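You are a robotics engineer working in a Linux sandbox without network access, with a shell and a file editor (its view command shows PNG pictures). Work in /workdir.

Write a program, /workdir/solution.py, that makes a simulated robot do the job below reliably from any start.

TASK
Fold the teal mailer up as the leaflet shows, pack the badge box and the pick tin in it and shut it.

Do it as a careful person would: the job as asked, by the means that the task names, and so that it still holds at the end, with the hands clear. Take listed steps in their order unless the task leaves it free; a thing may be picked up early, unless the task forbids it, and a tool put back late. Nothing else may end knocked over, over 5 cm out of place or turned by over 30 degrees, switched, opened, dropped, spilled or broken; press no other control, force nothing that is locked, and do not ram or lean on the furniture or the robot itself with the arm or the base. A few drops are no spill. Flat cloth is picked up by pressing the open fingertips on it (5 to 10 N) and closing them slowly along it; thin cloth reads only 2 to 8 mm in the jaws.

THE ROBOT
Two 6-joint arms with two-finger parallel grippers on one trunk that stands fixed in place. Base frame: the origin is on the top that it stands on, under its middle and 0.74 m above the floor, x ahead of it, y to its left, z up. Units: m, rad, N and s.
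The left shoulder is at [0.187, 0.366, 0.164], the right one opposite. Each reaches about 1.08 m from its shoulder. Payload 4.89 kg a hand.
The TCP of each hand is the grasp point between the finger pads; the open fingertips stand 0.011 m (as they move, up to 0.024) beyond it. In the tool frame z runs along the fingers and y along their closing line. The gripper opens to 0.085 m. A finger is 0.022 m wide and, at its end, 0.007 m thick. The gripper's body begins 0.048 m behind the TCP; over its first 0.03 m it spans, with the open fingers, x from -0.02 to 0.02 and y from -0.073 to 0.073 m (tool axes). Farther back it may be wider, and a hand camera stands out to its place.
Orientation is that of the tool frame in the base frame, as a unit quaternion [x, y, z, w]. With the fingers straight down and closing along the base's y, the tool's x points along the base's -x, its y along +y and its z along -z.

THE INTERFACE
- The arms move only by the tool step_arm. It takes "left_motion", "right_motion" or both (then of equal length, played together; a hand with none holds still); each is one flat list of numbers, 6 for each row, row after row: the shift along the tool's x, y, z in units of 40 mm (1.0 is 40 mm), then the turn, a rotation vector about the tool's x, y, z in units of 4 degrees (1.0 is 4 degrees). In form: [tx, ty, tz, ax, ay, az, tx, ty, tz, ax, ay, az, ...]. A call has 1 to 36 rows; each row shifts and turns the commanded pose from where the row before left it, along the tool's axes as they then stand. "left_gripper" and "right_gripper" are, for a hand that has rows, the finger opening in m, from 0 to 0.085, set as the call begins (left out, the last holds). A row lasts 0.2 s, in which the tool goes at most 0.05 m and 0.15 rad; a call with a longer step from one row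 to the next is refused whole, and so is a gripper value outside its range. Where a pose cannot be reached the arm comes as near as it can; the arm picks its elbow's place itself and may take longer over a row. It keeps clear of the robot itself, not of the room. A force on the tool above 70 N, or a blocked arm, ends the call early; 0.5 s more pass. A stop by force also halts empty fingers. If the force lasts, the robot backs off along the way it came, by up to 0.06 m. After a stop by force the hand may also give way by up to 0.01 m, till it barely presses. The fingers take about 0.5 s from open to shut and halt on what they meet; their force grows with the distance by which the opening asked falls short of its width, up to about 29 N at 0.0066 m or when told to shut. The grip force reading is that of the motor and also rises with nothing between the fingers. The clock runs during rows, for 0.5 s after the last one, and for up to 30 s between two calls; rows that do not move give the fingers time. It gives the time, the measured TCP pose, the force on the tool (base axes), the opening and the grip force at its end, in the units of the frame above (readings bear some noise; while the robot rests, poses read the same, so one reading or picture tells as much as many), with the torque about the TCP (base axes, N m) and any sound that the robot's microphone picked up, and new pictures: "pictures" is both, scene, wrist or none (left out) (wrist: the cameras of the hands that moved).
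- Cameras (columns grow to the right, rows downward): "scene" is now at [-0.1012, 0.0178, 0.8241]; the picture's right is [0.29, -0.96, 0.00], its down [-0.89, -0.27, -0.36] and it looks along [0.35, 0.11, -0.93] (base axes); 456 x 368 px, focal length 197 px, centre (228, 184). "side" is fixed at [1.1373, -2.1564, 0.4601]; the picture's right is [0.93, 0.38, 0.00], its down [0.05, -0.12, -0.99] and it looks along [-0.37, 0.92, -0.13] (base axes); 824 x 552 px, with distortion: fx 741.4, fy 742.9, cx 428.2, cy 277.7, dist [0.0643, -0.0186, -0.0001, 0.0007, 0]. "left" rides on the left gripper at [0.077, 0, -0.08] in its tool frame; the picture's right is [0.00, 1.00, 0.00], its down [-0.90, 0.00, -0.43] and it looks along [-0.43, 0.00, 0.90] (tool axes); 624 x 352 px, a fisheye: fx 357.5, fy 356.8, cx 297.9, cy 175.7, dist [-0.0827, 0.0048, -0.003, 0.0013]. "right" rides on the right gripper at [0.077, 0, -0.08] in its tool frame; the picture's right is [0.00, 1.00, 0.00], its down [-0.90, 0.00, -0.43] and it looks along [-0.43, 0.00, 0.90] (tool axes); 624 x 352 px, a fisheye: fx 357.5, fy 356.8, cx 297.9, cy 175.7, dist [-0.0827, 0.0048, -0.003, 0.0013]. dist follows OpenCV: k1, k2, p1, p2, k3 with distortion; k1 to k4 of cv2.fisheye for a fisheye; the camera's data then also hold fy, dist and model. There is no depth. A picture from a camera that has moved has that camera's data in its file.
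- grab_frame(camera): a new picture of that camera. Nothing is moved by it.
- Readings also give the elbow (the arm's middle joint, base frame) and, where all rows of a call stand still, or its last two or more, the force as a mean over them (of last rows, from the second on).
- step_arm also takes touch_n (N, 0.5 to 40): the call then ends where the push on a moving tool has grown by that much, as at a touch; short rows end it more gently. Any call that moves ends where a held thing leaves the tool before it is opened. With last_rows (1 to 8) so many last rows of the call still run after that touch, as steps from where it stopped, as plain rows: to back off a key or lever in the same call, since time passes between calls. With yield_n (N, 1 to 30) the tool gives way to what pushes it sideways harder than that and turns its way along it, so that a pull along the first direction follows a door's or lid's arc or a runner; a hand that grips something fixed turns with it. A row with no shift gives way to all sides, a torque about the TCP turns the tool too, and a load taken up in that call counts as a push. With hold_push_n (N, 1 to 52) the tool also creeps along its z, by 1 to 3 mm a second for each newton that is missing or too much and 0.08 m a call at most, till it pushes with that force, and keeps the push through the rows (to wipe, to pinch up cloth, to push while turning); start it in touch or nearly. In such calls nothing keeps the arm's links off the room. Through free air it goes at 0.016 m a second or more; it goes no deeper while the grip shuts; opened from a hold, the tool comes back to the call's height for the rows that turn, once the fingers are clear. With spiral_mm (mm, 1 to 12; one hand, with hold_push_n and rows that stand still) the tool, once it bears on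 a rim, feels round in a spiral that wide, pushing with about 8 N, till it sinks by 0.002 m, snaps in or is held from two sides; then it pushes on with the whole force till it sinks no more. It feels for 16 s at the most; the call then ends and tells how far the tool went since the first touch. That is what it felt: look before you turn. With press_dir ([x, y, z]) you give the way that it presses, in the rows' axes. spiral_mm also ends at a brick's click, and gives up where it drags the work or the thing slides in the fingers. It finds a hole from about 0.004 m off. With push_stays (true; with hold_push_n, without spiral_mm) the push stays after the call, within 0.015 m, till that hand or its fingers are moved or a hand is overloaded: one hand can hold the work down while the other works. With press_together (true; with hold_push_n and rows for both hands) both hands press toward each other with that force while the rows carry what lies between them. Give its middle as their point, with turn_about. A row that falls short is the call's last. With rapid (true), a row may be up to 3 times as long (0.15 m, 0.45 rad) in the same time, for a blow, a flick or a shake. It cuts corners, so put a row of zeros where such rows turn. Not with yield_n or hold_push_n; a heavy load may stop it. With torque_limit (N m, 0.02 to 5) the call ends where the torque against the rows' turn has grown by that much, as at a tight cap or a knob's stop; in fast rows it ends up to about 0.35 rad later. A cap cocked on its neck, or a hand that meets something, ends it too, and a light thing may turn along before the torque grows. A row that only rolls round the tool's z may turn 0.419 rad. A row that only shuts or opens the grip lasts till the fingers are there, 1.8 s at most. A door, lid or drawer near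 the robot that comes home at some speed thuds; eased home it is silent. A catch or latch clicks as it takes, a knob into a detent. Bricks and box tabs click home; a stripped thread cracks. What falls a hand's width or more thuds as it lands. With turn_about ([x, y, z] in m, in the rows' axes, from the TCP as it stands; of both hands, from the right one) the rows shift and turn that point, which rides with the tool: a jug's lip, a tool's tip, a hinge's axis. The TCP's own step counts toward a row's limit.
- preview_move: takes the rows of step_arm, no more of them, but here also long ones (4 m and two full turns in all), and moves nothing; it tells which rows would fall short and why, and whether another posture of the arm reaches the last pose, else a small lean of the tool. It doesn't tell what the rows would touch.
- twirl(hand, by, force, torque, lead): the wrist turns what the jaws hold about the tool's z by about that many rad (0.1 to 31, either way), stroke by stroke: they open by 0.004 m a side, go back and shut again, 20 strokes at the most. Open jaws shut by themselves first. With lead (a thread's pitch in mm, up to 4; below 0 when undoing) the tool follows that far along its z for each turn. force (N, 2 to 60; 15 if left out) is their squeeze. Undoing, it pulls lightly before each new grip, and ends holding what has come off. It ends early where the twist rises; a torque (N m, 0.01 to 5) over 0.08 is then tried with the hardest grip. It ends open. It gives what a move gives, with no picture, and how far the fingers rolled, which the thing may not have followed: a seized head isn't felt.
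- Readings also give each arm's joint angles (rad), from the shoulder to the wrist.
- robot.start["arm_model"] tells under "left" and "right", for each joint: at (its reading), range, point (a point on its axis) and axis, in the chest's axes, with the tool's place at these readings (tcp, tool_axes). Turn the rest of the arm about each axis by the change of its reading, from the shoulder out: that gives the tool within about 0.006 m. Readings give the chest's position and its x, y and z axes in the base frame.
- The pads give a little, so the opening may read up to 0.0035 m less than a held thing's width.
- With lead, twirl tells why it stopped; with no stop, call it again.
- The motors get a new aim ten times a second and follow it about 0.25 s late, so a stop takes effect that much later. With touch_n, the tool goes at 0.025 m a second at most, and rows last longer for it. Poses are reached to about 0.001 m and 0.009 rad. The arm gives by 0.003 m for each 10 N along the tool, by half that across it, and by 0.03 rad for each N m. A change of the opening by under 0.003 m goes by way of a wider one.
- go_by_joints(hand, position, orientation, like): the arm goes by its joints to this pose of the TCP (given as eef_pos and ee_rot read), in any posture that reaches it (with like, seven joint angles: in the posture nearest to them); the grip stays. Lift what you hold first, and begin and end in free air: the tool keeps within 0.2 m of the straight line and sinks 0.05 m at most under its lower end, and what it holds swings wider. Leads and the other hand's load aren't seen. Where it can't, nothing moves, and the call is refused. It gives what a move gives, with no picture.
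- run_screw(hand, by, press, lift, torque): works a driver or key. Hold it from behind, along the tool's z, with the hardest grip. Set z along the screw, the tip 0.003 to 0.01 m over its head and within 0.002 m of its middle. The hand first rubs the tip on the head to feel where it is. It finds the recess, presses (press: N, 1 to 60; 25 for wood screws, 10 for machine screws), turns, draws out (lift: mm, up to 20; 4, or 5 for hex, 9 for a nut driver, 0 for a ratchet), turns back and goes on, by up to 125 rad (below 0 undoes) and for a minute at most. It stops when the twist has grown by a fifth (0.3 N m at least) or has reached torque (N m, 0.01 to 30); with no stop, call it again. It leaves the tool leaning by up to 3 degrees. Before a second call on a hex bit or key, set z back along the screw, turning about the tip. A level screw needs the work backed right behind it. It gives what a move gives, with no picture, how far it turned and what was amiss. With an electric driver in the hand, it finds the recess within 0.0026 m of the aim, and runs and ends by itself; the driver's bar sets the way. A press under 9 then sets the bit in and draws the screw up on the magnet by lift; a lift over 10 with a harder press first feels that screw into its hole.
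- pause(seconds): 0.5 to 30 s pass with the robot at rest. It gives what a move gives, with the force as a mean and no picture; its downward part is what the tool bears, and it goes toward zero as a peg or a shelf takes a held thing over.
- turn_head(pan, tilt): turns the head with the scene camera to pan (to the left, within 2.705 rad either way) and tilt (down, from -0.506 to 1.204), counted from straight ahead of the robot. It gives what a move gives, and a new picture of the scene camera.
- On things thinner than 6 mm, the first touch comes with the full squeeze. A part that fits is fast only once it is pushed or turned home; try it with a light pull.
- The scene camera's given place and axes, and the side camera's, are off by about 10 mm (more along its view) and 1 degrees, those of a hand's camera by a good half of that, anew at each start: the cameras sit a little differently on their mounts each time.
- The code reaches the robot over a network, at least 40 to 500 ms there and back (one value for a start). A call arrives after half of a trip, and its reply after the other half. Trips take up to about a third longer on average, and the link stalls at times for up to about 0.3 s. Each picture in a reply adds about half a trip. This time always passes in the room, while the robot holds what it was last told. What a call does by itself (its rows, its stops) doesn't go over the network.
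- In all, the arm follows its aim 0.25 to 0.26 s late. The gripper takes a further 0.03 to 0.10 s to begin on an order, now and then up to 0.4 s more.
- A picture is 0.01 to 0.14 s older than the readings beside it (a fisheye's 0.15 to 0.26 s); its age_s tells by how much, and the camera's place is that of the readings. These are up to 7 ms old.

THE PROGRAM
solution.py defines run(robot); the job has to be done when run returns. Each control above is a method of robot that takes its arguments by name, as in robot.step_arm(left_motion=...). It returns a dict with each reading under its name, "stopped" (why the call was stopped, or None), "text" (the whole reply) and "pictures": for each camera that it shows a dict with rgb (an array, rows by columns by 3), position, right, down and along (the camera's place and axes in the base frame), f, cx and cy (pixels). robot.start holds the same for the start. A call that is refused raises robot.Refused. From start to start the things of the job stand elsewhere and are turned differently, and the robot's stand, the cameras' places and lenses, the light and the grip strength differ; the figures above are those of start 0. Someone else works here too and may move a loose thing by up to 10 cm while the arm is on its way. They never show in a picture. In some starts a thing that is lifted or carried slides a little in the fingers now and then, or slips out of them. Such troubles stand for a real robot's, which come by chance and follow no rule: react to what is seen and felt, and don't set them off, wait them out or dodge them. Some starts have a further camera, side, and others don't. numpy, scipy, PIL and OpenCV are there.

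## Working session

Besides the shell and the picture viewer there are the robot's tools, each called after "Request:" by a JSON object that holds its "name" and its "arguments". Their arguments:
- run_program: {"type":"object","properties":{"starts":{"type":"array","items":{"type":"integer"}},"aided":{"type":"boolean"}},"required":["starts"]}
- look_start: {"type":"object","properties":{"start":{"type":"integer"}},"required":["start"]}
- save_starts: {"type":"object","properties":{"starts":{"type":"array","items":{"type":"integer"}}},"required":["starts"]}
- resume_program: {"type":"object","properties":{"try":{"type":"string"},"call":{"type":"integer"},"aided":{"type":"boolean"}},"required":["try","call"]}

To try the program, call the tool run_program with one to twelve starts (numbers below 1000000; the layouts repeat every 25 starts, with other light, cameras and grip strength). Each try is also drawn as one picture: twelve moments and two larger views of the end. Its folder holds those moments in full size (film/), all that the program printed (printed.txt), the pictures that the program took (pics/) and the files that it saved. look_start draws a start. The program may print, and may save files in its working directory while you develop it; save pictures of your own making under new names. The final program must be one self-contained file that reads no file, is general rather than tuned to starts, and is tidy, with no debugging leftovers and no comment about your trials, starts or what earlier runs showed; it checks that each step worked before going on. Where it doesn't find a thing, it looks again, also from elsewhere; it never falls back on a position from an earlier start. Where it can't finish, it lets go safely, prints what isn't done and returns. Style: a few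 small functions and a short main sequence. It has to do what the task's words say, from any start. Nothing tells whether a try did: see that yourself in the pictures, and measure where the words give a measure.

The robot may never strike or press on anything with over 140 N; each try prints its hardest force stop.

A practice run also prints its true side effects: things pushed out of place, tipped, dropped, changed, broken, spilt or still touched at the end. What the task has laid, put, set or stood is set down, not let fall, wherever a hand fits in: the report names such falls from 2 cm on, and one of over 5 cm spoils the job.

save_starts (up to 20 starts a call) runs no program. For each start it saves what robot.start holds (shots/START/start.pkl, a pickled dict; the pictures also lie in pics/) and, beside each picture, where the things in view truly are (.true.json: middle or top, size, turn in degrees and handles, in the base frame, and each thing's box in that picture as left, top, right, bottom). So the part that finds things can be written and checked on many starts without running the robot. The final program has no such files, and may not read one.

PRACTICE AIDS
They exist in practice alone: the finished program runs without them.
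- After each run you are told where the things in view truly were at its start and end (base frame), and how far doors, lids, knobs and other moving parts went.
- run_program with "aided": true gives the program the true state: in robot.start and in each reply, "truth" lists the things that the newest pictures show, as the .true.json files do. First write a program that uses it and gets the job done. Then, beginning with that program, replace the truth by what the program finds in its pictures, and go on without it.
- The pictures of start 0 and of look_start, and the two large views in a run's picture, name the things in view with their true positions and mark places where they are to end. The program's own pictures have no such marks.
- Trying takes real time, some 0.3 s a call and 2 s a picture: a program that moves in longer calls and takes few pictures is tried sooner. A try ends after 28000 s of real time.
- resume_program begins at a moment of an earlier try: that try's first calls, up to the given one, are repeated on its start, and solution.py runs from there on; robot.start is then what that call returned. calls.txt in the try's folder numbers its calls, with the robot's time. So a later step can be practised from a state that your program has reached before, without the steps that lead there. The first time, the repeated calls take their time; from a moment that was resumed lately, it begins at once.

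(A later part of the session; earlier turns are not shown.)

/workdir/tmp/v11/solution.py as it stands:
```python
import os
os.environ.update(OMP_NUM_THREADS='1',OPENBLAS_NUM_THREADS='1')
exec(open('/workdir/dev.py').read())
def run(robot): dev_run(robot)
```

Request:
{"name": "run_program", "arguments": {"starts": [5002,5003,5005,5007,5009,5010,5011,5017,5018,5019,5020,5024], "aided": false}}

```text
start 5002: the program ran to its end; ended at 1125 s after 538 calls; force stops 0; side effects: none; picture: runs/089_start5002/film.png
truly, at the start (base frame, m): teal mailer middle [0.337, 0.056, 0.002], turned 78.0 degrees; badge box middle [0.228, -0.35, 0.009], turned 106.0 degrees; teal mailer inside top [0.333, 0.056, 0.003], turned 78.0 degrees; pick tin middle [0.235, 0.315, 0.008], turned 58.0 degrees; teal mailer left front ear middle [0.394, -0.062, 0.002], turned to -0.0 degrees (shut 90.0, open 0.0); teal mailer front wall middle [0.417, 0.038, 0.002], turned to 0.0 degrees (shut 90.0, open 0.0); teal mailer right inner wall middle [0.374, 0.23, 0.002], turned to 0.0 degrees (shut 90.0, open 0.0); teal mailer left wall top middle [0.307, -0.087, 0.002], turned to 0.0 degrees (shut 90.0, open 0.0); teal mailer left outer wall middle [0.313, -0.055, 0.002], turned to -0.0 degrees (shut 90.0, open 0.0); teal mailer left inner wall middle [0.3, -0.119, 0.002], turned to 0.0 degrees (shut 90.0, open 0.0); teal mailer right front ear middle [0.437, 0.139, 0.002], turned to -0.0 degrees (shut 90.0, open 0.0); teal mailer right wall top middle [0.368, 0.198, 0.002], turned to 0.0 degrees (shut 90.0, open 0.0); teal mailer right outer wall middle [0.361, 0.166, 0.002], turned to -0.0 degrees (shut 90.0, open 0.0); teal mailer left back ear middle [0.237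, -0.028, 0.002], turned to 0.0 degrees (shut 90.0, open 0.0); teal mailer right back ear middle [0.28, 0.173, 0.002], turned to 0.0 degrees (shut 90.0, open 0.0); teal mailer back wall middle [0.257, 0.073, 0.002], turned to -0.0 degrees (shut 90.0, open 0.0)
truly, at the end (base frame, m): teal mailer middle [0.361, 0.067, 0.002], turned 95.0 degrees; badge box middle [0.34, -0.223, 0.009], turned 52.0 degrees; teal mailer inside top [0.357, 0.066, 0.003], turned 95.0 degrees; pick tin middle [0.235, 0.315, 0.008], turned 58.0 degrees; teal mailer tuck flap middle [0.312, 0.063, 0.187], turned to 12.0 degrees (shut 90.0, open 0.0)
truly, parts that move: teal mailer left front ear turns from 90 (shut) to 0 (open) degrees: -0 at the start, -28.2 to 161.7 on the way, 89.4 at the end; teal mailer front wall turns from 90 (shut) to 0 (open) degrees: 0 at the start, 0 to 148.8 on the way, 87.8 at the end; teal mailer right inner wall turns from 90 (shut) to 0 (open) degrees: 0 at the start, 0 to 114.3 on the way, 85.8 at the end; teal mailer left wall top turns from 90 (shut) to 0 (open) degrees: 0 at the start, -1.1 to 94.4 on the way, 93.1 at the end; teal mailer left outer wall turns from 90 (shut) to 0 (open) degrees: -0 at the start, -1.2 to 90.4 on the way, 89.5 at the end; teal mailer left inner wall turns from 90 (shut) to 0 (open) degrees: 0 at the start, 0 to 109.5 on the way, 86.2 at the end; teal mailer right front ear turns from 90 (shut) to 0 (open) degrees: -0 at the start, -28.2 to 170.6 on the way, 89.4 at the end; teal mailer right wall top turns from 90 (shut) to 0 (open) degrees: 0 at the start, 0 to 94.6 on the way, 93.5 at the end
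Step: tuck
Step: back
Step: front
Step: back ear+
Step: front ear+
Step: slide
Step: back ear-
Step: front ear-
Step: wall+
Step: wall+
Step: wall-
Step: wall-
Step: pack
Step: pack
Breaking off: the badge box has slipped out of the fingers
Breaking off: the badge box cannot be found
Not done: pack and what follows.

start 5003: the program ran to its end; ended at 478 s after 209 calls; force stops 1, the hardest at 74 N; side effects: none; picture: runs/089_start5003/film.png
truly, at the start (base frame, m): teal mailer middle [0.221, 0.157, 0.002], turned 71.0 degrees; badge box middle [0.151, -0.234, 0.009], turned -153.0 degrees; teal mailer inside top [0.217, 0.158, 0.003], turned 71.0 degrees; pick tin middle [0.21, 0.399, 0.008], turned -170.0 degrees; teal mailer front wall middle [0.298, 0.131, 0.002], turned to 0.0 degrees (shut 90.0, open 0.0); teal mailer right front ear middle [0.331, 0.228, 0.002], turned to -0.0 degrees (shut 90.0, open 0.0); teal mailer left front ear middle [0.264, 0.034, 0.002], turned to -0.0 degrees (shut 90.0, open 0.0); teal mailer right outer wall middle [0.258, 0.264, 0.002], turned to -0.0 degrees (shut 90.0, open 0.0); teal mailer left outer wall middle [0.184, 0.05, 0.002], turned to -0.0 degrees (shut 90.0, open 0.0); teal mailer right wall top middle [0.269, 0.295, 0.002], turned to 0.0 degrees (shut 90.0, open 0.0); teal mailer left wall top middle [0.174, 0.019, 0.002], turned to 0.0 degrees (shut 90.0, open 0.0); teal mailer right inner wall middle [0.279, 0.326, 0.002], turned to 0.0 degrees (shut 90.0, open 0.0); teal mailer left inner wall middle [0.163, -0.011, 0.002], turned to 0.0 degrees (shut 90.0, open 0.0); teal mailer back wall middle [0.143, 0.184, 0.002], turned to -0.0 degrees (shut 90.0, open 0.0); teal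 mailer right back ear middle [0.178, 0.281, 0.002], turned to 0.0 degrees (shut 90.0, open 0.0); teal mailer left back ear middle [0.111, 0.086, 0.002], turned to 0.0 degrees (shut 90.0, open 0.0)
truly, at the end (base frame, m): teal mailer middle [0.321, 0.149, 0.002], turned 74.0 degrees; badge box middle [0.151, -0.234, 0.009], turned -153.0 degrees; teal mailer inside top [0.317, 0.15, 0.003], turned 74.0 degrees; pick tin middle [0.21, 0.399, 0.008], turned -170.0 degrees; teal mailer left lid wing middle [0.199, 0.093, 0.101], turned to 41.8 degrees (shut 90.0, open 0.0); teal mailer front wall middle [0.373, 0.134, 0.031], turned to 87.1 degrees (shut 90.0, open 0.0); teal mailer tuck flap middle [0.176, 0.192, 0.159], turned to 11.6 degrees (shut 90.0, open 0.0); teal mailer right front ear middle [0.406, 0.231, 0.029], turned to -9.9 degrees (shut 90.0, open 0.0); teal mailer lid middle [0.212, 0.181, 0.093], turned to -0.2 degrees (shut 90.0, open 0.0); teal mailer right lid wing middle [0.239, 0.271, 0.094], turned to 0.3 degrees (shut 90.0, open 0.0); teal mailer left front ear middle [0.348, 0.034, 0.029], turned to -9.9 degrees (shut 90.0, open 0.0); teal mailer left back ear middle [0.252, 0.087, 0.038], turned to 92.9 degrees (shut 90.0, open 0.0); teal mailer left inner wall middle [0.271, -0.022, 0.003], turned to 0.8 degrees (shut 90.0, open 0.0); teal mailer left wall top middle [0.28, 0.009, 0.002], turned to 1.1 degrees (shut 90.0, open 0.0); teal mailer back wall middle [0.255, 0.168, 0.026], turned to 56.5 degrees (shut 90.0, open 0.0); teal mailer right outer wall middle [0.353, 0.257, 0.002], turned to 0.4 degrees (shut 90.0, open 0.0)
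truly, parts that move: teal mailer front wall turns from 90 (shut) to 0 (open) degrees: 0 at the start, 0 to 148 on the way, 87.1 at the end; teal mailer right front ear turns from 90 (shut) to 0 (open) degrees: -0 at the start, -26.6 to -0 on the way, -9.9 at the end; teal mailer left front ear turns from 90 (shut) to 0 (open) degrees: -0 at the start, -26.6 to 0.2 on the way, -9.9 at the end; teal mailer right outer wall turns from 90 (shut) to 0 (open) degrees: -0 at the start, -0.2 to 1 on the way, 0.4 at the end; teal mailer left outer wall turns from 90 (shut) to 0 (open) degrees: -0 at the start, -0.2 to 0.5 on the way, 0.1 at the end; teal mailer right wall top turns from 90 (shut) to 0 (open) degrees: 0 at the start, 0 to 2 on the way, 1 at the end; teal mailer left wall top turns from 90 (shut) to 0 (open) degrees: 0 at the start, -0.3 to 1.1 on the way, 1.1 at the end; teal mailer right inner wall turns from 90 (shut) to 0 (open) degrees: 0 at the start, 0 to 0 on the way, -0 at the end
Step: slide
Step: tuck
Step: back
Step: front
Step: back ear-
Breaking off: the mailer could not be measured
Not done: back ear+, front ear- and what follows.

start 5005: the program ran to its end; ended at 1150 s after 552 calls; force stops 0; side effects: none; picture: runs/089_start5005/film.png
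truly, at the start (base frame, m): teal mailer middle [0.269, 0.132, 0.002], turned 125.0 degrees; badge box middle [0.173, -0.259, 0.009], turned 168.0 degrees; teal mailer inside top [0.266, 0.129, 0.003], turned 125.0 degrees; pick tin middle [0.264, 0.398, 0.008], turned -71.0 degrees; teal mailer left front ear middle [0.394, 0.093, 0.002], turned to -0.0 degrees (shut 90.0, open 0.0); teal mailer left inner wall middle [0.371, -0.015, 0.002], turned to 0.0 degrees (shut 90.0, open 0.0); teal mailer left wall top middle [0.353, 0.012, 0.002], turned to 0.0 degrees (shut 90.0, open 0.0); teal mailer left outer wall middle [0.334, 0.039, 0.002], turned to -0.0 degrees (shut 90.0, open 0.0); teal mailer front wall middle [0.336, 0.178, 0.002], turned to 0.0 degrees (shut 90.0, open 0.0); teal mailer left back ear middle [0.262, 0.001, 0.002], turned to 0.0 degrees (shut 90.0, open 0.0); teal mailer back wall middle [0.202, 0.085, 0.002], turned to -0.0 degrees (shut 90.0, open 0.0); teal mailer left lid wing middle [0.189, -0.038, 0.002], turned to 0.0 degrees (shut 90.0, open 0.0); teal mailer right front ear middle [0.277, 0.262, 0.002], turned to -0.0 degrees (shut 90.0, open 0.0)
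truly, at the end (base frame, m): teal mailer middle [0.326, 0.128, 0.002], turned 71.0 degrees; badge box middle [0.332, 0.128, 0.012], turned 70.0 degrees; teal mailer inside top [0.322, 0.129, 0.003], turned 71.0 degrees; pick tin middle [0.331, 0.128, 0.028], turned -110.0 degrees; teal mailer left wall top middle [0.299, 0.052, 0.06], turned to 93.6 degrees (shut 90.0, open 0.0); teal mailer right wall top middle [0.352, 0.203, 0.06], turned to 93.8 degrees (shut 90.0, open 0.0); teal mailer left front ear middle [0.329, 0.041, 0.031], turned to 89.4 degrees (shut 90.0, open 0.0); teal mailer right front ear middle [0.382, 0.193, 0.031], turned to 89.4 degrees (shut 90.0, open 0.0); teal mailer left lid wing middle [0.301, 0.062, 0.037], turned to 94.6 degrees (shut 90.0, open 0.0); teal mailer left outer wall middle [0.298, 0.049, 0.031], turned to 89.5 degrees (shut 90.0, open 0.0); teal mailer right lid wing middle [0.348, 0.194, 0.037], turned to 96.5 degrees (shut 90.0, open 0.0); teal mailer left inner wall middle [0.3, 0.056, 0.031], turned to 85.7 degrees (shut 90.0, open 0.0); teal mailer right outer wall middle [0.353, 0.206, 0.031], turned to 89.5 degrees (shut 90.0, open 0.0); teal mailer lid middle [0.325, 0.128, 0.058], turned to 91.3 degrees (shut 90.0, open 0.0); teal mailer right inner wall middle [0.351, 0.2, 0.031], turned to 85.5 degrees (shut 90.0, open 0.0); teal mailer front wall middle [0.377, 0.109, 0.031], turned to 85.1 degrees (shut 90.0, open 0.0)
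truly, parts that move: teal mailer left front ear turns from 90 (shut) to 0 (open) degrees: -0 at the start, -27.8 to 165.1 on the way, 89.4 at the end; teal mailer left inner wall turns from 90 (shut) to 0 (open) degrees: 0 at the start, 0 to 110.6 on the way, 85.7 at the end; teal mailer left wall top turns from 90 (shut) to 0 (open) degrees: 0 at the start, -1.6 to 95 on the way, 93.6 at the end; teal mailer left outer wall turns from 90 (shut) to 0 (open) degrees: -0 at the start, -1 to 90 on the way, 89.5 at the end; teal mailer front wall turns from 90 (shut) to 0 (open) degrees: 0 at the start, 0 to 148.6 on the way, 85.1 at the end; teal mailer left back ear turns from 90 (shut) to 0 (open) degrees: 0 at the start, -27.6 to 157.2 on the way, 89.4 at the end; teal mailer back wall turns from 90 (shut) to 0 (open) degrees: -0 at the start, -0.1 to 148.1 on the way, 91.3 at the end; teal mailer left lid wing turns from 90 (shut) to 0 (open) degrees: 0 at the start, 0 to 162.1 on the way, 94.6 at the end
Step: slide
Step: tuck
Step: back
Step: front
Step: back ear+
Step: front ear+
Step: back ear-
Step: front ear-
Step: wall+
Step: wall-
Step: pack
Step: pack
Step: wing+
Step: wing-
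Step: bend
Step: shut
The mailer is folded, packed and shut.

start 5007: the program ran to its end; ended at 1557 s after 697 calls; force stops 0; side effects: none; picture: runs/089_start5007/film.png
truly, at the start (base frame, m): teal mailer middle [0.26, -0.001, 0.002], turned 97.0 degrees; badge box middle [0.138, -0.275, 0.009], turned -149.0 degrees; teal mailer inside top [0.257, -0.002, 0.003], turned 97.0 degrees; pick tin middle [0.171, 0.342, 0.008], turned -4.0 degrees
truly, at the end (base frame, m): teal mailer middle [0.279, 0.094, 0.002], turned 88.0 degrees; badge box middle [0.287, 0.096, 0.012], turned -92.0 degrees; teal mailer inside top [0.275, 0.094, 0.003], turned 88.0 degrees; pick tin middle [0.286, 0.095, 0.028], turned -91.0 degrees; teal mailer left wall top middle [0.277, 0.014, 0.06], turned to 92.5 degrees (shut 90.0, open 0.0); teal mailer right wall top middle [0.282, 0.174, 0.06], turned to 93.7 degrees (shut 90.0, open 0.0); teal mailer left front ear middle [0.308, 0.013, 0.031], turned to 89.4 degrees (shut 90.0, open 0.0); teal mailer right front ear middle [0.313, 0.173, 0.031], turned to 89.4 degrees (shut 90.0, open 0.0); teal mailer left lid wing middle [0.277, 0.023, 0.037], turned to 94.1 degrees (shut 90.0, open 0.0); teal mailer right lid wing middle [0.281, 0.162, 0.037], turned to 101.0 degrees (shut 90.0, open 0.0); teal mailer left outer wall middle [0.277, 0.01, 0.031], turned to 89.5 degrees (shut 90.0, open 0.0); teal mailer right outer wall middle [0.282, 0.177, 0.031], turned to 89.5 degrees (shut 90.0, open 0.0); teal mailer left inner wall middle [0.277, 0.017, 0.031], turned to 86.8 degrees (shut 90.0, open 0.0); teal mailer right inner wall middle [0.282, 0.17, 0.031], turned to 85.6 degrees (shut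 90.0, open 0.0); teal mailer lid middle [0.279, 0.094, 0.058], turned to 91.3 degrees (shut 90.0, open 0.0); teal mailer front wall middle [0.334, 0.092, 0.031], turned to 86.6 degrees (shut 90.0, open 0.0)
truly, parts that move: teal mailer right front ear turns from 90 (shut) to 0 (open) degrees: -0 at the start, -27.8 to 161.7 on the way, 89.4 at the end; teal mailer front wall turns from 90 (shut) to 0 (open) degrees: -0 at the start, -0 to 148.5 on the way, 86.6 at the end; teal mailer right outer wall turns from 90 (shut) to 0 (open) degrees: -0 at the start, -0.2 to 90.4 on the way, 89.5 at the end; teal mailer right wall top turns from 90 (shut) to 0 (open) degrees: 0 at the start, -0.2 to 96 on the way, 93.7 at the end; teal mailer left front ear turns from 90 (shut) to 0 (open) degrees: -0 at the start, -27.8 to 157.5 on the way, 89.4 at the end; teal mailer right inner wall turns from 90 (shut) to 0 (open) degrees: 0 at the start, 0 to 100.1 on the way, 85.6 at the end; teal mailer left outer wall turns from 90 (shut) to 0 (open) degrees: -0 at the start, -1 to 90.4 on the way, 89.5 at the end; teal mailer right back ear turns from 90 (shut) to 0 (open) degrees: 0 at the start, -27.8 to 154.6 on the way, 89.5 at the end
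Step: slide
Step: tuck
Step: back
Step: front
Step: back ear+
Step: front ear+
Step: slide
Step: slide
Step: back ear-
Step: slide
Step: front ear-
Step: wall+
Step: wall-
Step: pack
Breaking off: the arms did not get to their places
Step: pack
Step: pack
Step: pack
Step: wing+
Step: wing-
Step: bend
Step: shut
The mailer is folded, packed and shut.

start 5009: the program ran to its end; ended at 1362 s after 640 calls; force stops 0; side effects: none; picture: runs/089_start5009/film.png
truly, at the start (base frame, m): teal mailer middle [0.165, -0.057, 0.002], turned 65.0 degrees; badge box middle [0.203, -0.327, 0.009], turned 0.0 degrees; teal mailer inside top [0.161, -0.055, 0.003], turned 65.0 degrees; pick tin middle [0.18, 0.351, 0.008], turned 78.0 degrees; teal mailer right front ear middle [0.281, 0.002, 0.002], turned to -0.0 degrees (shut 90.0, open 0.0); teal mailer right inner wall middle [0.241, 0.104, 0.002], turned to 0.0 degrees (shut 90.0, open 0.0); teal mailer right wall top middle [0.227, 0.075, 0.002], turned to 0.0 degrees (shut 90.0, open 0.0); teal mailer right outer wall middle [0.213, 0.046, 0.002], turned to -0.0 degrees (shut 90.0, open 0.0); teal mailer front wall middle [0.239, -0.092, 0.002], turned to 0.0 degrees (shut 90.0, open 0.0); teal mailer left front ear middle [0.194, -0.184, 0.002], turned to -0.0 degrees (shut 90.0, open 0.0)
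truly, at the end (base frame, m): teal mailer middle [0.216, 0.008, 0.002], turned 81.0 degrees; badge box middle [0.221, 0.011, 0.012], turned 81.0 degrees; teal mailer inside top [0.212, 0.008, 0.003], turned 81.0 degrees; pick tin middle [0.222, 0.008, 0.028], turned 80.0 degrees; teal mailer left wall top middle [0.204, -0.072, 0.06], turned to 93.3 degrees (shut 90.0, open 0.0); teal mailer right wall top middle [0.229, 0.087, 0.06], turned to 93.8 degrees (shut 90.0, open 0.0); teal mailer right front ear middle [0.26, 0.082, 0.031], turned to 89.4 degrees (shut 90.0, open 0.0); teal mailer left front ear middle [0.235, -0.076, 0.031], turned to 89.4 degrees (shut 90.0, open 0.0); teal mailer left lid wing middle [0.204, -0.061, 0.037], turned to 96.5 degrees (shut 90.0, open 0.0); teal mailer right lid wing middle [0.226, 0.076, 0.037], turned to 96.5 degrees (shut 90.0, open 0.0); teal mailer left outer wall middle [0.203, -0.075, 0.031], turned to 89.5 degrees (shut 90.0, open 0.0); teal mailer right outer wall middle [0.229, 0.09, 0.031], turned to 89.5 degrees (shut 90.0, open 0.0); teal mailer left inner wall middle [0.204, -0.068, 0.031], turned to 86.0 degrees (shut 90.0, open 0.0); teal mailer right inner wall middle [0.228, 0.083, 0.031], turned to 85.5 degrees (shut 90.0, open 0.0); teal mailer lid middle [0.216, 0.008, 0.058], turned to 91.3 degrees (shut 90.0, open 0.0); teal mailer front wall middle [0.27, -0.001, 0.031], turned to 86.3 degrees (shut 90.0, open 0.0)
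truly, parts that move: teal mailer right front ear turns from 90 (shut) to 0 (open) degrees: -0 at the start, -28.4 to 160.9 on the way, 89.4 at the end; teal mailer right inner wall turns from 90 (shut) to 0 (open) degrees: 0 at the start, 0 to 103.4 on the way, 85.5 at the end; teal mailer right wall top turns from 90 (shut) to 0 (open) degrees: 0 at the start, -0.2 to 95.9 on the way, 93.8 at the end; teal mailer right outer wall turns from 90 (shut) to 0 (open) degrees: -0 at the start, -0.1 to 90.4 on the way, 89.5 at the end; teal mailer front wall turns from 90 (shut) to 0 (open) degrees: 0 at the start, 0 to 148.8 on the way, 86.3 at the end; teal mailer left front ear turns from 90 (shut) to 0 (open) degrees: -0 at the start, -28.4 to 164.6 on the way, 89.4 at the end; teal mailer right back ear turns from 90 (shut) to 0 (open) degrees: 0 at the start, -27.2 to 155.7 on the way, 89.5 at the end; teal mailer back wall turns from 90 (shut) to 0 (open) degrees: -0 at the start, -0.2 to 147.9 on the way, 91.3 at the end
Step: slide
Step: tuck
Step: back
Step: front
Step: back ear+
Step: front ear+
Step: slide
Step: back ear-
Step: front ear-
Step: wall-
Step: slide
Breaking off: the mailer has been moved
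Step: slide
Step: wall+
Step: pack
Step: pack
Step: pack
Step: wing+
Step: wing-
Step: bend
Step: shut
The mailer is folded, packed and shut.

start 5010: the program ran to its end; ended at 1374 s after 635 calls; force stops 0; side effects: none; picture: runs/089_start5010/film.png
truly, at the start (base frame, m): teal mailer middle [0.193, -0.048, 0.002], turned 67.0 degrees; badge box middle [0.216, -0.325, 0.009], turned -43.0 degrees; teal mailer inside top [0.19, -0.047, 0.003], turned 67.0 degrees; pick tin middle [0.086, 0.295, 0.008], turned -57.0 degrees
truly, at the end (base frame, m): teal mailer middle [0.219, -0.014, 0.002], turned 82.0 degrees; badge box middle [0.224, -0.014, 0.012], turned -99.0 degrees; teal mailer inside top [0.215, -0.013, 0.003], turned 82.0 degrees; pick tin middle [0.226, -0.012, 0.028], turned 81.0 degrees; teal mailer left wall top middle [0.207, -0.093, 0.06], turned to 94.1 degrees (shut 90.0, open 0.0); teal mailer right wall top middle [0.231, 0.065, 0.06], turned to 94.0 degrees (shut 90.0, open 0.0); teal mailer left front ear middle [0.238, -0.098, 0.031], turned to 89.4 degrees (shut 90.0, open 0.0); teal mailer right front ear middle [0.262, 0.061, 0.031], turned to 89.4 degrees (shut 90.0, open 0.0); teal mailer left lid wing middle [0.208, -0.083, 0.037], turned to 96.6 degrees (shut 90.0, open 0.0); teal mailer left outer wall middle [0.207, -0.097, 0.031], turned to 89.5 degrees (shut 90.0, open 0.0); teal mailer right lid wing middle [0.229, 0.055, 0.037], turned to 95.6 degrees (shut 90.0, open 0.0); teal mailer left inner wall middle [0.208, -0.089, 0.031], turned to 85.2 degrees (shut 90.0, open 0.0); teal mailer right outer wall middle [0.231, 0.069, 0.031], turned to 89.5 degrees (shut 90.0, open 0.0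); teal mailer lid middle [0.219, -0.014, 0.058], turned to 91.3 degrees (shut 90.0, open 0.0); teal mailer right inner wall middle [0.23, 0.062, 0.031], turned to 85.3 degrees (shut 90.0, open 0.0); teal mailer front wall middle [0.273, -0.022, 0.031], turned to 86.3 degrees (shut 90.0, open 0.0)
truly, parts that move: teal mailer right front ear turns from 90 (shut) to 0 (open) degrees: -0 at the start, -27.8 to 168 on the way, 89.4 at the end; teal mailer right wall top turns from 90 (shut) to 0 (open) degrees: 0 at the start, -0.1 to 98.7 on the way, 94 at the end; teal mailer right inner wall turns from 90 (shut) to 0 (open) degrees: 0 at the start, 0 to 108.3 on the way, 85.3 at the end; teal mailer right outer wall turns from 90 (shut) to 0 (open) degrees: -0 at the start, -0.1 to 90.5 on the way, 89.5 at the end; teal mailer front wall turns from 90 (shut) to 0 (open) degrees: 0 at the start, 0 to 148.7 on the way, 86.3 at the end; teal mailer right back ear turns from 90 (shut) to 0 (open) degrees: 0 at the start, -29.1 to 152.1 on the way, 89.5 at the end; teal mailer back wall turns from 90 (shut) to 0 (open) degrees: -0 at the start, -0.1 to 148.7 on the way, 91.3 at the end; teal mailer left front ear turns from 90 (shut) to 0 (open) degrees: -0 at the start, -27.8 to 161.9 on the way, 89.4 at the end
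Step: slide
Step: tuck
Step: back
Step: front
Step: back ear+
Step: front ear+
Step: slide
Step: back ear-
Step: front ear-
Step: wall-
Step: slide
Step: wall+
Step: pack
Step: pack
Step: pack
Step: wing+
Step: wing-
Step: bend
Step: shut
The mailer is folded, packed and shut.

start 5011: the program ran to its end; ended at 1247 s after 582 calls; force stops 0; side effects: none; picture: runs/089_start5011/film.png
truly, at the start (base frame, m): teal mailer middle [0.058, -0.15, 0.002], turned -83.0 degrees; badge box middle [0.173, 0.27, 0.009], turned -43.0 degrees; teal mailer inside top [0.062, -0.15, 0.003], turned -83.0 degrees; pick tin middle [0.253, -0.602, 0.008], turned -99.0 degrees; leaflet middle [0.55, -0.146, 0.133], turned -96.0 degrees; teal mailer tuck flap middle [0.296, -0.122, 0.002], turned to -0.0 degrees (shut 90.0, open 0.0); teal mailer left lid wing middle [0.209, -0.038, 0.002], turned to 0.0 degrees (shut 90.0, open 0.0); teal mailer lid middle [0.219, -0.131, 0.002], turned to -0.0 degrees (shut 90.0, open 0.0); blue dish towel middle [0.586, 0.285, 0.019]; teal mailer right lid wing middle [0.231, -0.224, 0.002], turned to 0.0 degrees (shut 90.0, open 0.0); teal mailer left back ear middle [0.126, -0.039, 0.002], turned to 0.0 degrees (shut 90.0, open 0.0); teal mailer back wall middle [0.14, -0.141, 0.002], turned to -0.0 degrees (shut 90.0, open 0.0)
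truly, at the end (base frame, m): teal mailer middle [0.254, -0.012, 0.002], turned -68.0 degrees; badge box middle [0.249, -0.016, 0.012], turned -68.0 degrees; teal mailer inside top [0.258, -0.011, 0.003], turned -68.0 degrees; pick tin middle [0.248, -0.016, 0.028], turned 112.0 degrees; teal mailer right wall top middle [0.284, -0.086, 0.061], turned to 85.8 degrees (shut 90.0, open 0.0); teal mailer right front ear middle [0.255, -0.098, 0.031], turned to 89.4 degrees (shut 90.0, open 0.0); teal mailer left wall top middle [0.223, 0.062, 0.06], turned to 92.9 degrees (shut 90.0, open 0.0); teal mailer right lid wing middle [0.281, -0.077, 0.037], turned to 94.5 degrees (shut 90.0, open 0.0); teal mailer right outer wall middle [0.286, -0.089, 0.031], turned to 89.5 degrees (shut 90.0, open 0.0); teal mailer right inner wall middle [0.283, -0.083, 0.032], turned to 93.4 degrees (shut 90.0, open 0.0); teal mailer lid middle [0.254, -0.012, 0.058], turned to 91.3 degrees (shut 90.0, open 0.0); teal mailer right back ear middle [0.311, -0.075, 0.029], turned to 89.5 degrees (shut 90.0, open 0.0); teal mailer left lid wing middle [0.228, 0.053, 0.037], turned to 94.8 degrees (shut 90.0, open 0.0); teal mailer front wall middle [0.203, -0.033, 0.031], turned to 85.8 degrees (shut 90.0, open 0.0); teal mailer tuck flap middle [0.208, -0.031, 0.03], turned to 88.2 degrees (shut 90.0, open 0.0); teal mailer left outer wall middle [0.222, 0.065, 0.031], turned to 89.5 degrees (shut 90.0, open 0.0)
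truly, parts that move: teal mailer tuck flap turns from 90 (shut) to 0 (open) degrees: -0 at the start, -0 to 113 on the way, 88.2 at the end; teal mailer left lid wing turns from 90 (shut) to 0 (open) degrees: 0 at the start, -1.4 to 162.4 on the way, 94.8 at the end; teal mailer lid turns from 90 (shut) to 0 (open) degrees: -0 at the start, -7.1 to 91.3 on the way, 91.3 at the end; teal mailer right lid wing turns from 90 (shut) to 0 (open) degrees: 0 at the start, 0 to 160.2 on the way, 94.5 at the end; teal mailer left back ear turns from 90 (shut) to 0 (open) degrees: 0 at the start, -27.8 to 156.4 on the way, 89.5 at the end; teal mailer back wall turns from 90 (shut) to 0 (open) degrees: -0 at the start, -0.2 to 148.4 on the way, 91.3 at the end; teal mailer right back ear turns from 90 (shut) to 0 (open) degrees: 0 at the start, -27.8 to 152.9 on the way, 89.5 at the end; teal mailer left outer wall turns from 90 (shut) to 0 (open) degrees: -0 at the start, -0.3 to 90.5 on the way, 89.5 at the end
Step: slide
Step: tuck
Step: slide
Step: back
Step: front
Step: back ear+
Step: front ear+
Step: slide
Step: back ear-
Step: front ear-
Step: wall-
Step: slide
Step: wall+
Step: pack
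Step: pack
Step: wing+
Step: wing-
Step: slide
Step: bend
Step: shut
The mailer is folded, packed and shut.

start 5017: the program ran to its end; ended at 1785 s after 740 calls; force stops 1, the hardest at 70 N; side effects: none; picture: runs/089_start5017/film.png
truly, at the start (base frame, m): teal mailer middle [0.173, -0.079, 0.002], turned 118.0 degrees; badge box middle [0.2, -0.362, 0.009], turned 32.0 degrees; teal mailer inside top [0.17, -0.081, 0.003], turned 118.0 degrees; pick tin middle [0.116, 0.282, 0.008], turned -173.0 degrees
truly, at the end (base frame, m): teal mailer middle [0.241, -0.063, 0.002], turned 84.0 degrees; teal mailer inside top [0.237, -0.062, 0.003], turned 84.0 degrees; pick tin middle [0.247, -0.068, 0.028], turned -97.0 degrees; teal mailer left wall top middle [0.233, -0.142, 0.06], turned to 93.4 degrees (shut 90.0, open 0.0); teal mailer right wall top middle [0.249, 0.017, 0.06], turned to 93.4 degrees (shut 90.0, open 0.0); teal mailer left front ear middle [0.264, -0.145, 0.031], turned to 89.4 degrees (shut 90.0, open 0.0); teal mailer right front ear middle [0.28, 0.014, 0.031], turned to 89.4 degrees (shut 90.0, open 0.0); teal mailer left lid wing middle [0.233, -0.129, 0.037], turned to 102.6 degrees (shut 90.0, open 0.0); teal mailer left outer wall middle [0.232, -0.146, 0.031], turned to 89.5 degrees (shut 90.0, open 0.0); teal mailer right lid wing middle [0.247, 0.007, 0.037], turned to 94.5 degrees (shut 90.0, open 0.0); teal mailer left inner wall middle [0.233, -0.139, 0.031], turned to 85.9 degrees (shut 90.0, open 0.0); teal mailer lid middle [0.24, -0.063, 0.058], turned to 91.3 degrees (shut 90.0, open 0.0); teal mailer right outer wall middle [0.249, 0.021, 0.031], turned to 89.5 degrees (shut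 90.0, open 0.0); teal mailer front wall middle [0.295, -0.068, 0.031], turned to 86.2 degrees (shut 90.0, open 0.0); teal mailer right inner wall middle [0.248, 0.013, 0.031], turned to 85.9 degrees (shut 90.0, open 0.0); teal mailer tuck flap middle [0.29, -0.068, 0.03], turned to 88.2 degrees (shut 90.0, open 0.0)
truly, parts that move: teal mailer left back ear turns from 90 (shut) to 0 (open) degrees: 0 at the start, -28.3 to 136.7 on the way, 89.4 at the end; teal mailer left lid wing turns from 90 (shut) to 0 (open) degrees: 0 at the start, -1.4 to 172 on the way, 102.6 at the end; teal mailer back wall turns from 90 (shut) to 0 (open) degrees: -0 at the start, -0.2 to 148.6 on the way, 91.3 at the end; teal mailer left outer wall turns from 90 (shut) to 0 (open) degrees: -0 at the start, -0 to 90.5 on the way, 89.5 at the end; teal mailer left wall top turns from 90 (shut) to 0 (open) degrees: 0 at the start, -0.3 to 95.2 on the way, 93.4 at the end; teal mailer lid turns from 90 (shut) to 0 (open) degrees: -0 at the start, -6.8 to 91.3 on the way, 91.3 at the end; teal mailer left inner wall turns from 90 (shut) to 0 (open) degrees: 0 at the start, 0 to 110.3 on the way, 85.9 at the end; teal mailer tuck flap turns from 90 (shut) to 0 (open) degrees: -0 at the start, -0.1 to 115.7 on the way, 88.2 at the end
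Step: slide
Step: tuck
Step: back
Step: front
Step: back ear-
Breaking off: the right hand stopped: stopped in row 21 (left hand): the force on the tool passed its limit at 70 N (the readings are from after the stop); the commanded pose is now the measured one
Step: slide
Step: back ear+
Step: front ear+
Step: slide
Step: front ear-
Step: wall-
Step: wall-
Step: slide
Step: wall+
Step: pack
Step: pack
Step: pack
Breaking off: the pick tin has slipped out of the fingers
Step: drag
Step: pack
Step: wing+
Step: wing-
Step: bend
Step: shut
The mailer is folded, packed and shut.

start 5018: the program ran to its end; ended at 1480 s after 701 calls; force stops 0; side effects: none; picture: runs/089_start5018/film.png
truly, at the start (base frame, m): teal mailer middle [0.111, -0.192, 0.002], turned -118.0 degrees; badge box middle [0.196, 0.214, 0.009], turned 76.0 degrees; teal mailer inside top [0.115, -0.194, 0.003], turned -118.0 degrees; pick tin middle [0.258, -0.559, 0.008], turned 63.0 degrees; leaflet middle [0.563, -0.179, 0.133], turned -83.0 degrees; blue dish towel middle [0.586, 0.285, 0.019]; teal mailer left lid wing middle [0.299, -0.186, 0.002], turned to 0.0 degrees (shut 90.0, open 0.0)
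truly, at the end (base frame, m): teal mailer middle [0.318, -0.104, 0.002], turned 116.0 degrees; badge box middle [0.327, -0.1, 0.012], turned 113.0 degrees; teal mailer inside top [0.314, -0.106, 0.003], turned 116.0 degrees; pick tin middle [0.326, -0.103, 0.028], turned 116.0 degrees; leaflet middle [0.564, -0.181, 0.133], turned -83.0 degrees; teal mailer left wall top middle [0.353, -0.177, 0.06], turned to 94.5 degrees (shut 90.0, open 0.0); teal mailer right wall top middle [0.283, -0.032, 0.06], turned to 93.3 degrees (shut 90.0, open 0.0); teal mailer left front ear middle [0.381, -0.163, 0.031], turned to 89.4 degrees (shut 90.0, open 0.0); teal mailer right front ear middle [0.312, -0.019, 0.031], turned to 89.4 degrees (shut 90.0, open 0.0); teal mailer left lid wing middle [0.347, -0.168, 0.037], turned to 96.1 degrees (shut 90.0, open 0.0); teal mailer left outer wall middle [0.354, -0.18, 0.031], turned to 89.6 degrees (shut 90.0, open 0.0); teal mailer right lid wing middle [0.287, -0.042, 0.037], turned to 95.3 degrees (shut 90.0, open 0.0); teal mailer left inner wall middle [0.351, -0.173, 0.031], turned to 84.8 degrees (shut 90.0, open 0.0); teal mailer right outer wall middle [0.282, -0.029, 0.031], turned to 89.5 degrees (shut 90.0, open 0.0); teal mailer lid middle [0.318, -0.104, 0.058], turned to 91.3 degrees (shut 90.0, open 0.0); teal mailer right inner wall middle [0.285, -0.035, 0.031], turned to 86.0 degrees (shut 90.0, open 0.0)
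truly, parts that move: teal mailer left lid wing turns from 90 (shut) to 0 (open) degrees: 0 at the start, 0 to 163.3 on the way, 96.1 at the end; teal mailer left back ear turns from 90 (shut) to 0 (open) degrees: 0 at the start, -28.6 to 155.6 on the way, 89.4 at the end; teal mailer lid turns from 90 (shut) to 0 (open) degrees: -0 at the start, -8.2 to 91.3 on the way, 91.3 at the end; teal mailer tuck flap turns from 90 (shut) to 0 (open) degrees: -0 at the start, -0 to 110.9 on the way, 88.2 at the end; teal mailer left wall top turns from 90 (shut) to 0 (open) degrees: 0 at the start, 0 to 95.6 on the way, 94.5 at the end; teal mailer left inner wall turns from 90 (shut) to 0 (open) degrees: 0 at the start, 0 to 108.7 on the way, 84.8 at the end; teal mailer back wall turns from 90 (shut) to 0 (open) degrees: -0 at the start, -0.1 to 148.6 on the way, 91.3 at the end; teal mailer left outer wall turns from 90 (shut) to 0 (open) degrees: -0 at the start, -0.2 to 89.9 on the way, 89.6 at the end
Step: slide
Step: tuck
Step: back
Step: front
Step: back ear-
Step: front ear-
Step: slide
Step: back ear+
Step: front ear+
Step: wall+
Step: wall+
Step: wall-
Step: pack
Step: pack
Breaking off: the right hand stopped: stopped in row 1 (right hand): the force on the tool changed by as much as was asked; the commanded pose now lies on the row's line, as far along as the tool got
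Step: pack
Step: pack
Step: wing+
Step: wing-
Step: slide
Step: bend
Step: shut
The mailer is folded, packed and shut.

start 5019: the program ran to its end; ended at 1289 s after 647 calls; force stops 0; side effects: none; picture: runs/089_start5019/film.png
truly, at the start (base frame, m): teal mailer middle [0.465, -0.003, 0.002], turned 73.0 degrees; badge box middle [0.287, -0.214, 0.009], turned 129.0 degrees; teal mailer inside top [0.462, -0.002, 0.003], turned 73.0 degrees; pick tin middle [0.616, 0.456, 0.008], turned -43.0 degrees; teal mailer left front ear middle [0.512, -0.125, 0.002], turned to 0.0 degrees (shut 90.0, open 0.0); teal mailer left wall top middle [0.423, -0.143, 0.002], turned to 0.0 degrees (shut 90.0, open 0.0); teal mailer left outer wall middle [0.432, -0.111, 0.002], turned to -0.0 degrees (shut 90.0, open 0.0); teal mailer left inner wall middle [0.413, -0.173, 0.002], turned to 0.0 degrees (shut 90.0, open 0.0); teal mailer front wall middle [0.544, -0.027, 0.002], turned to 0.0 degrees (shut 90.0, open 0.0); teal mailer right inner wall middle [0.518, 0.167, 0.002], turned to 0.0 degrees (shut 90.0, open 0.0); teal mailer left back ear middle [0.358, -0.078, 0.002], turned to 0.0 degrees (shut 90.0, open 0.0); leaflet middle [0.191, 0.251, 0.133], turned 61.0 degrees; teal mailer right wall top middle [0.508, 0.136, 0.002], turned to 0.0 degrees (shut 90.0, open 0.0); teal mailer right back ear middle [0.419, 0.119, 0.002], turned to 0.0 degrees (shut 90.0, open 0.0); teal mailer back wall middle [0.387, 0.021, 0.002], turned to -0.0 degrees (shut 90.0, open 0.0); teal mailer right front ear middle [0.573, 0.072, 0.002], turned to 0.0 degrees (shut 90.0, open 0.0)
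truly, at the end (base frame, m): teal mailer middle [0.391, -0.033, 0.002], turned 89.0 degrees; badge box middle [0.399, -0.029, 0.012], turned -92.0 degrees; teal mailer inside top [0.387, -0.033, 0.003], turned 89.0 degrees; pick tin middle [0.399, -0.033, 0.028], turned -92.0 degrees; teal mailer left wall top middle [0.389, -0.113, 0.06], turned to 93.1 degrees (shut 90.0, open 0.0); teal mailer right wall top middle [0.393, 0.047, 0.061], turned to 90.1 degrees (shut 90.0, open 0.0); teal mailer left front ear middle [0.421, -0.114, 0.031], turned to 89.4 degrees (shut 90.0, open 0.0); teal mailer right front ear middle [0.425, 0.047, 0.031], turned to 89.4 degrees (shut 90.0, open 0.0); teal mailer left lid wing middle [0.389, -0.102, 0.037], turned to 96.7 degrees (shut 90.0, open 0.0); teal mailer right lid wing middle [0.392, 0.037, 0.037], turned to 96.3 degrees (shut 90.0, open 0.0); teal mailer left outer wall middle [0.389, -0.116, 0.031], turned to 89.5 degrees (shut 90.0, open 0.0); teal mailer right outer wall middle [0.393, 0.051, 0.031], turned to 89.5 degrees (shut 90.0, open 0.0); teal mailer left inner wall middle [0.389, -0.109, 0.031], turned to 86.2 degrees (shut 90.0, open 0.0); teal mailer right inner wall middle [0.393, 0.044, 0.032], turned to 89.2 degrees (shut 90.0, open 0.0); teal mailer lid middle [0.391, -0.033, 0.058], turned to 91.3 degrees (shut 90.0, open 0.0); teal mailer front wall middle [0.446, -0.034, 0.031], turned to 85.7 degrees (shut 90.0, open 0.0)
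truly, parts that move: teal mailer left front ear turns from 90 (shut) to 0 (open) degrees: 0 at the start, -28.1 to 165.5 on the way, 89.4 at the end; teal mailer left wall top turns from 90 (shut) to 0 (open) degrees: 0 at the start, -0.2 to 94.9 on the way, 93.1 at the end; teal mailer left outer wall turns from 90 (shut) to 0 (open) degrees: -0 at the start, -0.1 to 90.5 on the way, 89.5 at the end; teal mailer left inner wall turns from 90 (shut) to 0 (open) degrees: 0 at the start, 0 to 109.9 on the way, 86.2 at the end; teal mailer front wall turns from 90 (shut) to 0 (open) degrees: 0 at the start, -0.1 to 148.8 on the way, 85.7 at the end; teal mailer right inner wall turns from 90 (shut) to 0 (open) degrees: 0 at the start, 0 to 109 on the way, 89.2 at the end; teal mailer left back ear turns from 90 (shut) to 0 (open) degrees: 0 at the start, -28.1 to 153.3 on the way, 89.4 at the end; teal mailer right wall top turns from 90 (shut) to 0 (open) degrees: 0 at the start, -0.7 to 91.4 on the way, 90.1 at the end
Step: slide
Step: tuck
Step: back
Step: front
Step: back ear-
Step: front ear-
Step: slide
Step: back ear+
Step: front ear+
Step: wall-
Step: slide
Step: wall+
Step: pack
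Step: drag
Step: pack
Step: pack
Step: wing+
Step: wing-
Step: bend
Step: shut
The mailer is folded, packed and shut.

start 5020: the program ran to its end; ended at 1659 s after 689 calls; force stops 0; side effects: none; picture: runs/089_start5020/film.png
truly, at the start (base frame, m): teal mailer middle [0.369, -0.093, 0.002], turned 24.0 degrees; badge box middle [0.153, -0.244, 0.009], turned -86.0 degrees; teal mailer inside top [0.368, -0.089, 0.003], turned 24.0 degrees; pick tin middle [0.486, 0.129, 0.008], turned 45.0 degrees; teal mailer right inner wall middle [0.531, -0.019, 0.002], turned to 0.0 degrees (shut 90.0, open 0.0); teal mailer right wall top middle [0.502, -0.032, 0.002], turned to 0.0 degrees (shut 90.0, open 0.0); teal mailer right outer wall middle [0.472, -0.046, 0.002], turned to -0.0 degrees (shut 90.0, open 0.0); teal mailer right back ear middle [0.43, 0.023, 0.002], turned to 0.0 degrees (shut 90.0, open 0.0); teal mailer front wall middle [0.403, -0.167, 0.002], turned to 0.0 degrees (shut 90.0, open 0.0); teal mailer right front ear middle [0.496, -0.123, 0.002], turned to -0.0 degrees (shut 90.0, open 0.0); teal mailer right lid wing middle [0.387, 0.094, 0.002], turned to 0.0 degrees (shut 90.0, open 0.0); teal mailer left front ear middle [0.309, -0.209, 0.002], turned to -0.0 degrees (shut 90.0, open 0.0); teal mailer back wall middle [0.335, -0.018, 0.002], turned to -0.0 degrees (shut 90.0, open 0.0); teal mailer left outer wall middle [0.266, -0.14, 0.002], turned to -0.0 degrees (shut 90.0, open 0.0); teal mailer lid middle [0.302, 0.055, 0.002], turned to -0.0 degrees (shut 90.0, open 0.0); teal mailer left wall top middle [0.237, -0.153, 0.002], turned to 0.0 degrees (shut 90.0, open 0.0)
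truly, at the end (base frame, m): teal mailer middle [0.414, -0.064, 0.002], turned -23.0 degrees; badge box middle [0.412, -0.07, 0.012], turned 157.0 degrees; teal mailer inside top [0.415, -0.06, 0.003], turned -23.0 degrees; pick tin middle [0.41, -0.072, 0.028], turned -23.0 degrees; teal mailer right wall top middle [0.487, -0.096, 0.06], turned to 92.7 degrees (shut 90.0, open 0.0); teal mailer left wall top middle [0.34, -0.032, 0.06], turned to 93.8 degrees (shut 90.0, open 0.0); teal mailer right front ear middle [0.475, -0.124, 0.031], turned to 89.4 degrees (shut 90.0, open 0.0); teal mailer lid middle [0.415, -0.06, 0.058], turned to 94.4 degrees (shut 90.0, open 0.0); teal mailer right outer wall middle [0.49, -0.097, 0.031], turned to 89.5 degrees (shut 90.0, open 0.0); teal mailer right lid wing middle [0.478, -0.087, 0.037], turned to 99.3 degrees (shut 90.0, open 0.0); teal mailer right inner wall middle [0.484, -0.094, 0.031], turned to 86.6 degrees (shut 90.0, open 0.0); teal mailer front wall middle [0.392, -0.113, 0.031], turned to 86.3 degrees (shut 90.0, open 0.0); teal mailer left front ear middle [0.328, -0.06, 0.031], turned to 89.4 degrees (shut 90.0, open 0.0); teal mailer tuck flap middle [0.394, -0.108, 0.03], turned to 84.7 degrees (shut 90.0, open 0.0); teal mailer left lid wing middle [0.352, -0.032, 0.037], turned to 97.7 degrees (shut 90.0, open 0.0); teal mailer left outer wall middle [0.337, -0.03, 0.031], turned to 89.5 degrees (shut 90.0, open 0.0)
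truly, parts that move: teal mailer right inner wall turns from 90 (shut) to 0 (open) degrees: 0 at the start, 0 to 118.8 on the way, 86.6 at the end; teal mailer right wall top turns from 90 (shut) to 0 (open) degrees: 0 at the start, -1.5 to 94.5 on the way, 92.7 at the end; teal mailer right outer wall turns from 90 (shut) to 0 (open) degrees: -0 at the start, -0.2 to 90.5 on the way, 89.5 at the end; teal mailer right back ear turns from 90 (shut) to 0 (open) degrees: 0 at the start, -26.8 to 154 on the way, 89.4 at the end; teal mailer front wall turns from 90 (shut) to 0 (open) degrees: 0 at the start, 0 to 149.2 on the way, 86.3 at the end; teal mailer right front ear turns from 90 (shut) to 0 (open) degrees: -0 at the start, -29.7 to 162 on the way, 89.4 at the end; teal mailer right lid wing turns from 90 (shut) to 0 (open) degrees: 0 at the start, 0 to 168.1 on the way, 99.3 at the end; teal mailer left front ear turns from 90 (shut) to 0 (open) degrees: -0 at the start, -29.7 to 158.3 on the way, 89.4 at the end
Step: tuck
Step: back
Step: front
Step: back ear+
Step: front ear+
Step: slide
Step: back ear-
Step: front ear-
Step: wall+
Step: wall+
Step: wall+
Step: wall+
Step: wall-
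Step: pack
Step: pack
Step: wing+
Step: wing-
Step: bend
Step: shut
The mailer is folded, packed and shut.

start 5024: the program ran to its end; ended at 1246 s after 597 calls; force stops 0; side effects: none; picture: runs/089_start5024/film.png
truly, at the start (base frame, m): teal mailer middle [0.194, 0.071, 0.002], turned 125.0 degrees; badge box middle [0.15, -0.263, 0.009], turned -165.0 degrees; teal mailer inside top [0.191, 0.069, 0.003], turned 125.0 degrees; pick tin middle [0.283, 0.316, 0.008], turned -57.0 degrees; teal mailer left inner wall middle [0.297, -0.075, 0.002], turned to 0.0 degrees (shut 90.0, open 0.0); teal mailer left front ear middle [0.32, 0.033, 0.002], turned to -0.0 degrees (shut 90.0, open 0.0); teal mailer left wall top middle [0.278, -0.048, 0.002], turned to 0.0 degrees (shut 90.0, open 0.0); teal mailer left outer wall middle [0.259, -0.021, 0.002], turned to -0.0 degrees (shut 90.0, open 0.0)
truly, at the end (base frame, m): teal mailer middle [0.26, 0.018, 0.002], turned 92.0 degrees; badge box middle [0.267, 0.02, 0.012], turned -88.0 degrees; teal mailer inside top [0.256, 0.018, 0.003], turned 92.0 degrees; pick tin middle [0.266, 0.02, 0.028], turned -88.0 degrees; teal mailer left wall top middle [0.263, -0.062, 0.061], turned to 88.9 degrees (shut 90.0, open 0.0); teal mailer right wall top middle [0.257, 0.099, 0.06], turned to 93.5 degrees (shut 90.0, open 0.0); teal mailer right front ear middle [0.289, 0.1, 0.031], turned to 89.4 degrees (shut 90.0, open 0.0); teal mailer left front ear middle [0.295, -0.061, 0.031], turned to 89.4 degrees (shut 90.0, open 0.0); teal mailer right lid wing middle [0.257, 0.088, 0.037], turned to 96.9 degrees (shut 90.0, open 0.0); teal mailer left lid wing middle [0.262, -0.052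, 0.037], turned to 94.9 degrees (shut 90.0, open 0.0); teal mailer right outer wall middle [0.257, 0.102, 0.031], turned to 89.5 degrees (shut 90.0, open 0.0); teal mailer left outer wall middle [0.263, -0.065, 0.031], turned to 89.5 degrees (shut 90.0, open 0.0); teal mailer left inner wall middle [0.263, -0.058, 0.032], turned to 90.4 degrees (shut 90.0, open 0.0); teal mailer right inner wall middle [0.257, 0.095, 0.031], turned to 85.8 degrees (shut 90.0, open 0.0); teal mailer lid middle [0.26, 0.018, 0.058], turned to 91.3 degrees (shut 90.0, open 0.0); teal mailer front wall middle [0.315, 0.02, 0.031], turned to 85.6 degrees (shut 90.0, open 0.0)
truly, parts that move: teal mailer left inner wall turns from 90 (shut) to 0 (open) degrees: 0 at the start, 0 to 108.1 on the way, 90.4 at the end; teal mailer left front ear turns from 90 (shut) to 0 (open) degrees: -0 at the start, -29.7 to 166 on the way, 89.4 at the end; teal mailer left wall top turns from 90 (shut) to 0 (open) degrees: 0 at the start, 0 to 93.3 on the way, 88.9 at the end; teal mailer left outer wall turns from 90 (shut) to 0 (open) degrees: -0 at the start, -1 to 90.4 on the way, 89.5 at the end; teal mailer front wall turns from 90 (shut) to 0 (open) degrees: 0 at the start, 0 to 149.1 on the way, 85.6 at the end; teal mailer right front ear turns from 90 (shut) to 0 (open) degrees: -0 at the start, -29.7 to 161.5 on the way, 89.4 at the end; teal mailer right outer wall turns from 90 (shut) to 0 (open) degrees: -0 at the start, -0.8 to 90.5 on the way, 89.5 at the end; teal mailer back wall turns from 90 (shut) to 0 (open) degrees: -0 at the start, -0.1 to 148.8 on the way, 91.3 at the end
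Step: slide
Step: tuck
Step: back
Step: front
Step: back ear-
Step: front ear-
Step: slide
Step: back ear+
Step: front ear+
Step: wall+
Step: wall+
Step: slide
Step: wall-
Step: pack
Step: pack
Step: wing+
Step: wing-
Step: bend
Step: shut
The mailer is folded, packed and shut.
```

```bash
cd /workdir; cp solution.py tmp/final_089.py; tail -42 runs/089_start5002/calls.txt | cut -c1-150; ls runs/089_start5002/pics | tail -40 | grep png | tr '\n' ' '; echo; tail -32 runs/089_start5003/calls.txt | cut -c1-170
```

```text
497 1018.4 s step_arm
498 1019.7 s step_arm
499 1020.8 s step_arm
500 1022.5 s step_arm
501 1024.1 s step_arm
502 1031.6 s step_arm
503 1033.4 s step_arm
504 1038.0 s step_arm
505 1039.2 s pause
506 1039.4 s grab_frame
507 1039.8 s grab_frame
508 1047.0 s step_arm
509 1050.8 s step_arm
510 1058.7 s step_arm
511 1060.0 s step_arm
512 1061.2 s pause
513 1061.5 s grab_frame
514 1061.8 s grab_frame
515 1070.2 s step_arm
516 1071.5 s step_arm
517 1076.4 s step_arm
518 1077.6 s pause
519 1077.8 s grab_frame
520 1078.2 s grab_frame
521 1080.9 s step_arm
522 1083.6 s step_arm
523 1085.0 s pause
524 1085.2 s grab_frame
525 1085.6 s grab_frame
526 1092.7 s step_arm
527 1096.4 s step_arm
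528 1104.5 s step_arm
529 1105.8 s step_arm
530 1107.1 s pause
531 1107.3 s grab_frame
532 1107.6 s grab_frame
533 1115.9 s step_arm
534 1118.0 s step_arm
535 1123.0 s step_arm
536 1124.2 s pause
537 1124.4 s grab_frame
538 1124.8 s grab_frame
478_left.png 503_left.png 504_right.png 512_left.png 528_left.png 534_left.png 535_right.png 542_left.png 556_left.png 557_right.png 564_left.png 565_right.png 570_left.png 571_right.png 575_left.png 576_right.png 582_left.png 583_right.png 589_left.png 590_right.png 
178 402.8 s step_arm
179 403.8 s step_arm
180 405.0 s pause
181 405.3 s grab_frame
182 405.7 s grab_frame
183 407.2 s step_arm
184 408.2 s step_arm
185 409.3 s step_arm
186 411.1 s step_arm
187 414.9 s step_arm
188 419.8 s step_arm
189 422.6 s step_arm
190 423.8 s step_arm
191 426.3 s step_arm
192 427.7 s step_arm
193 429.9 s step_arm
194 431.5 s step_arm
195 432.8 s pause
196 433.0 s grab_frame
197 433.4 s grab_frame
198 444.5 s step_arm
199 446.6 s step_arm
200 447.9 s pause
201 448.1 s grab_frame
202 448.5 s grab_frame
203 460.9 s step_arm
204 463.9 s step_arm
205 465.1 s pause
206 465.4 s grab_frame
207 465.8 s grab_frame
208 476.5 s step_arm
209 477.9 s step_arm
```

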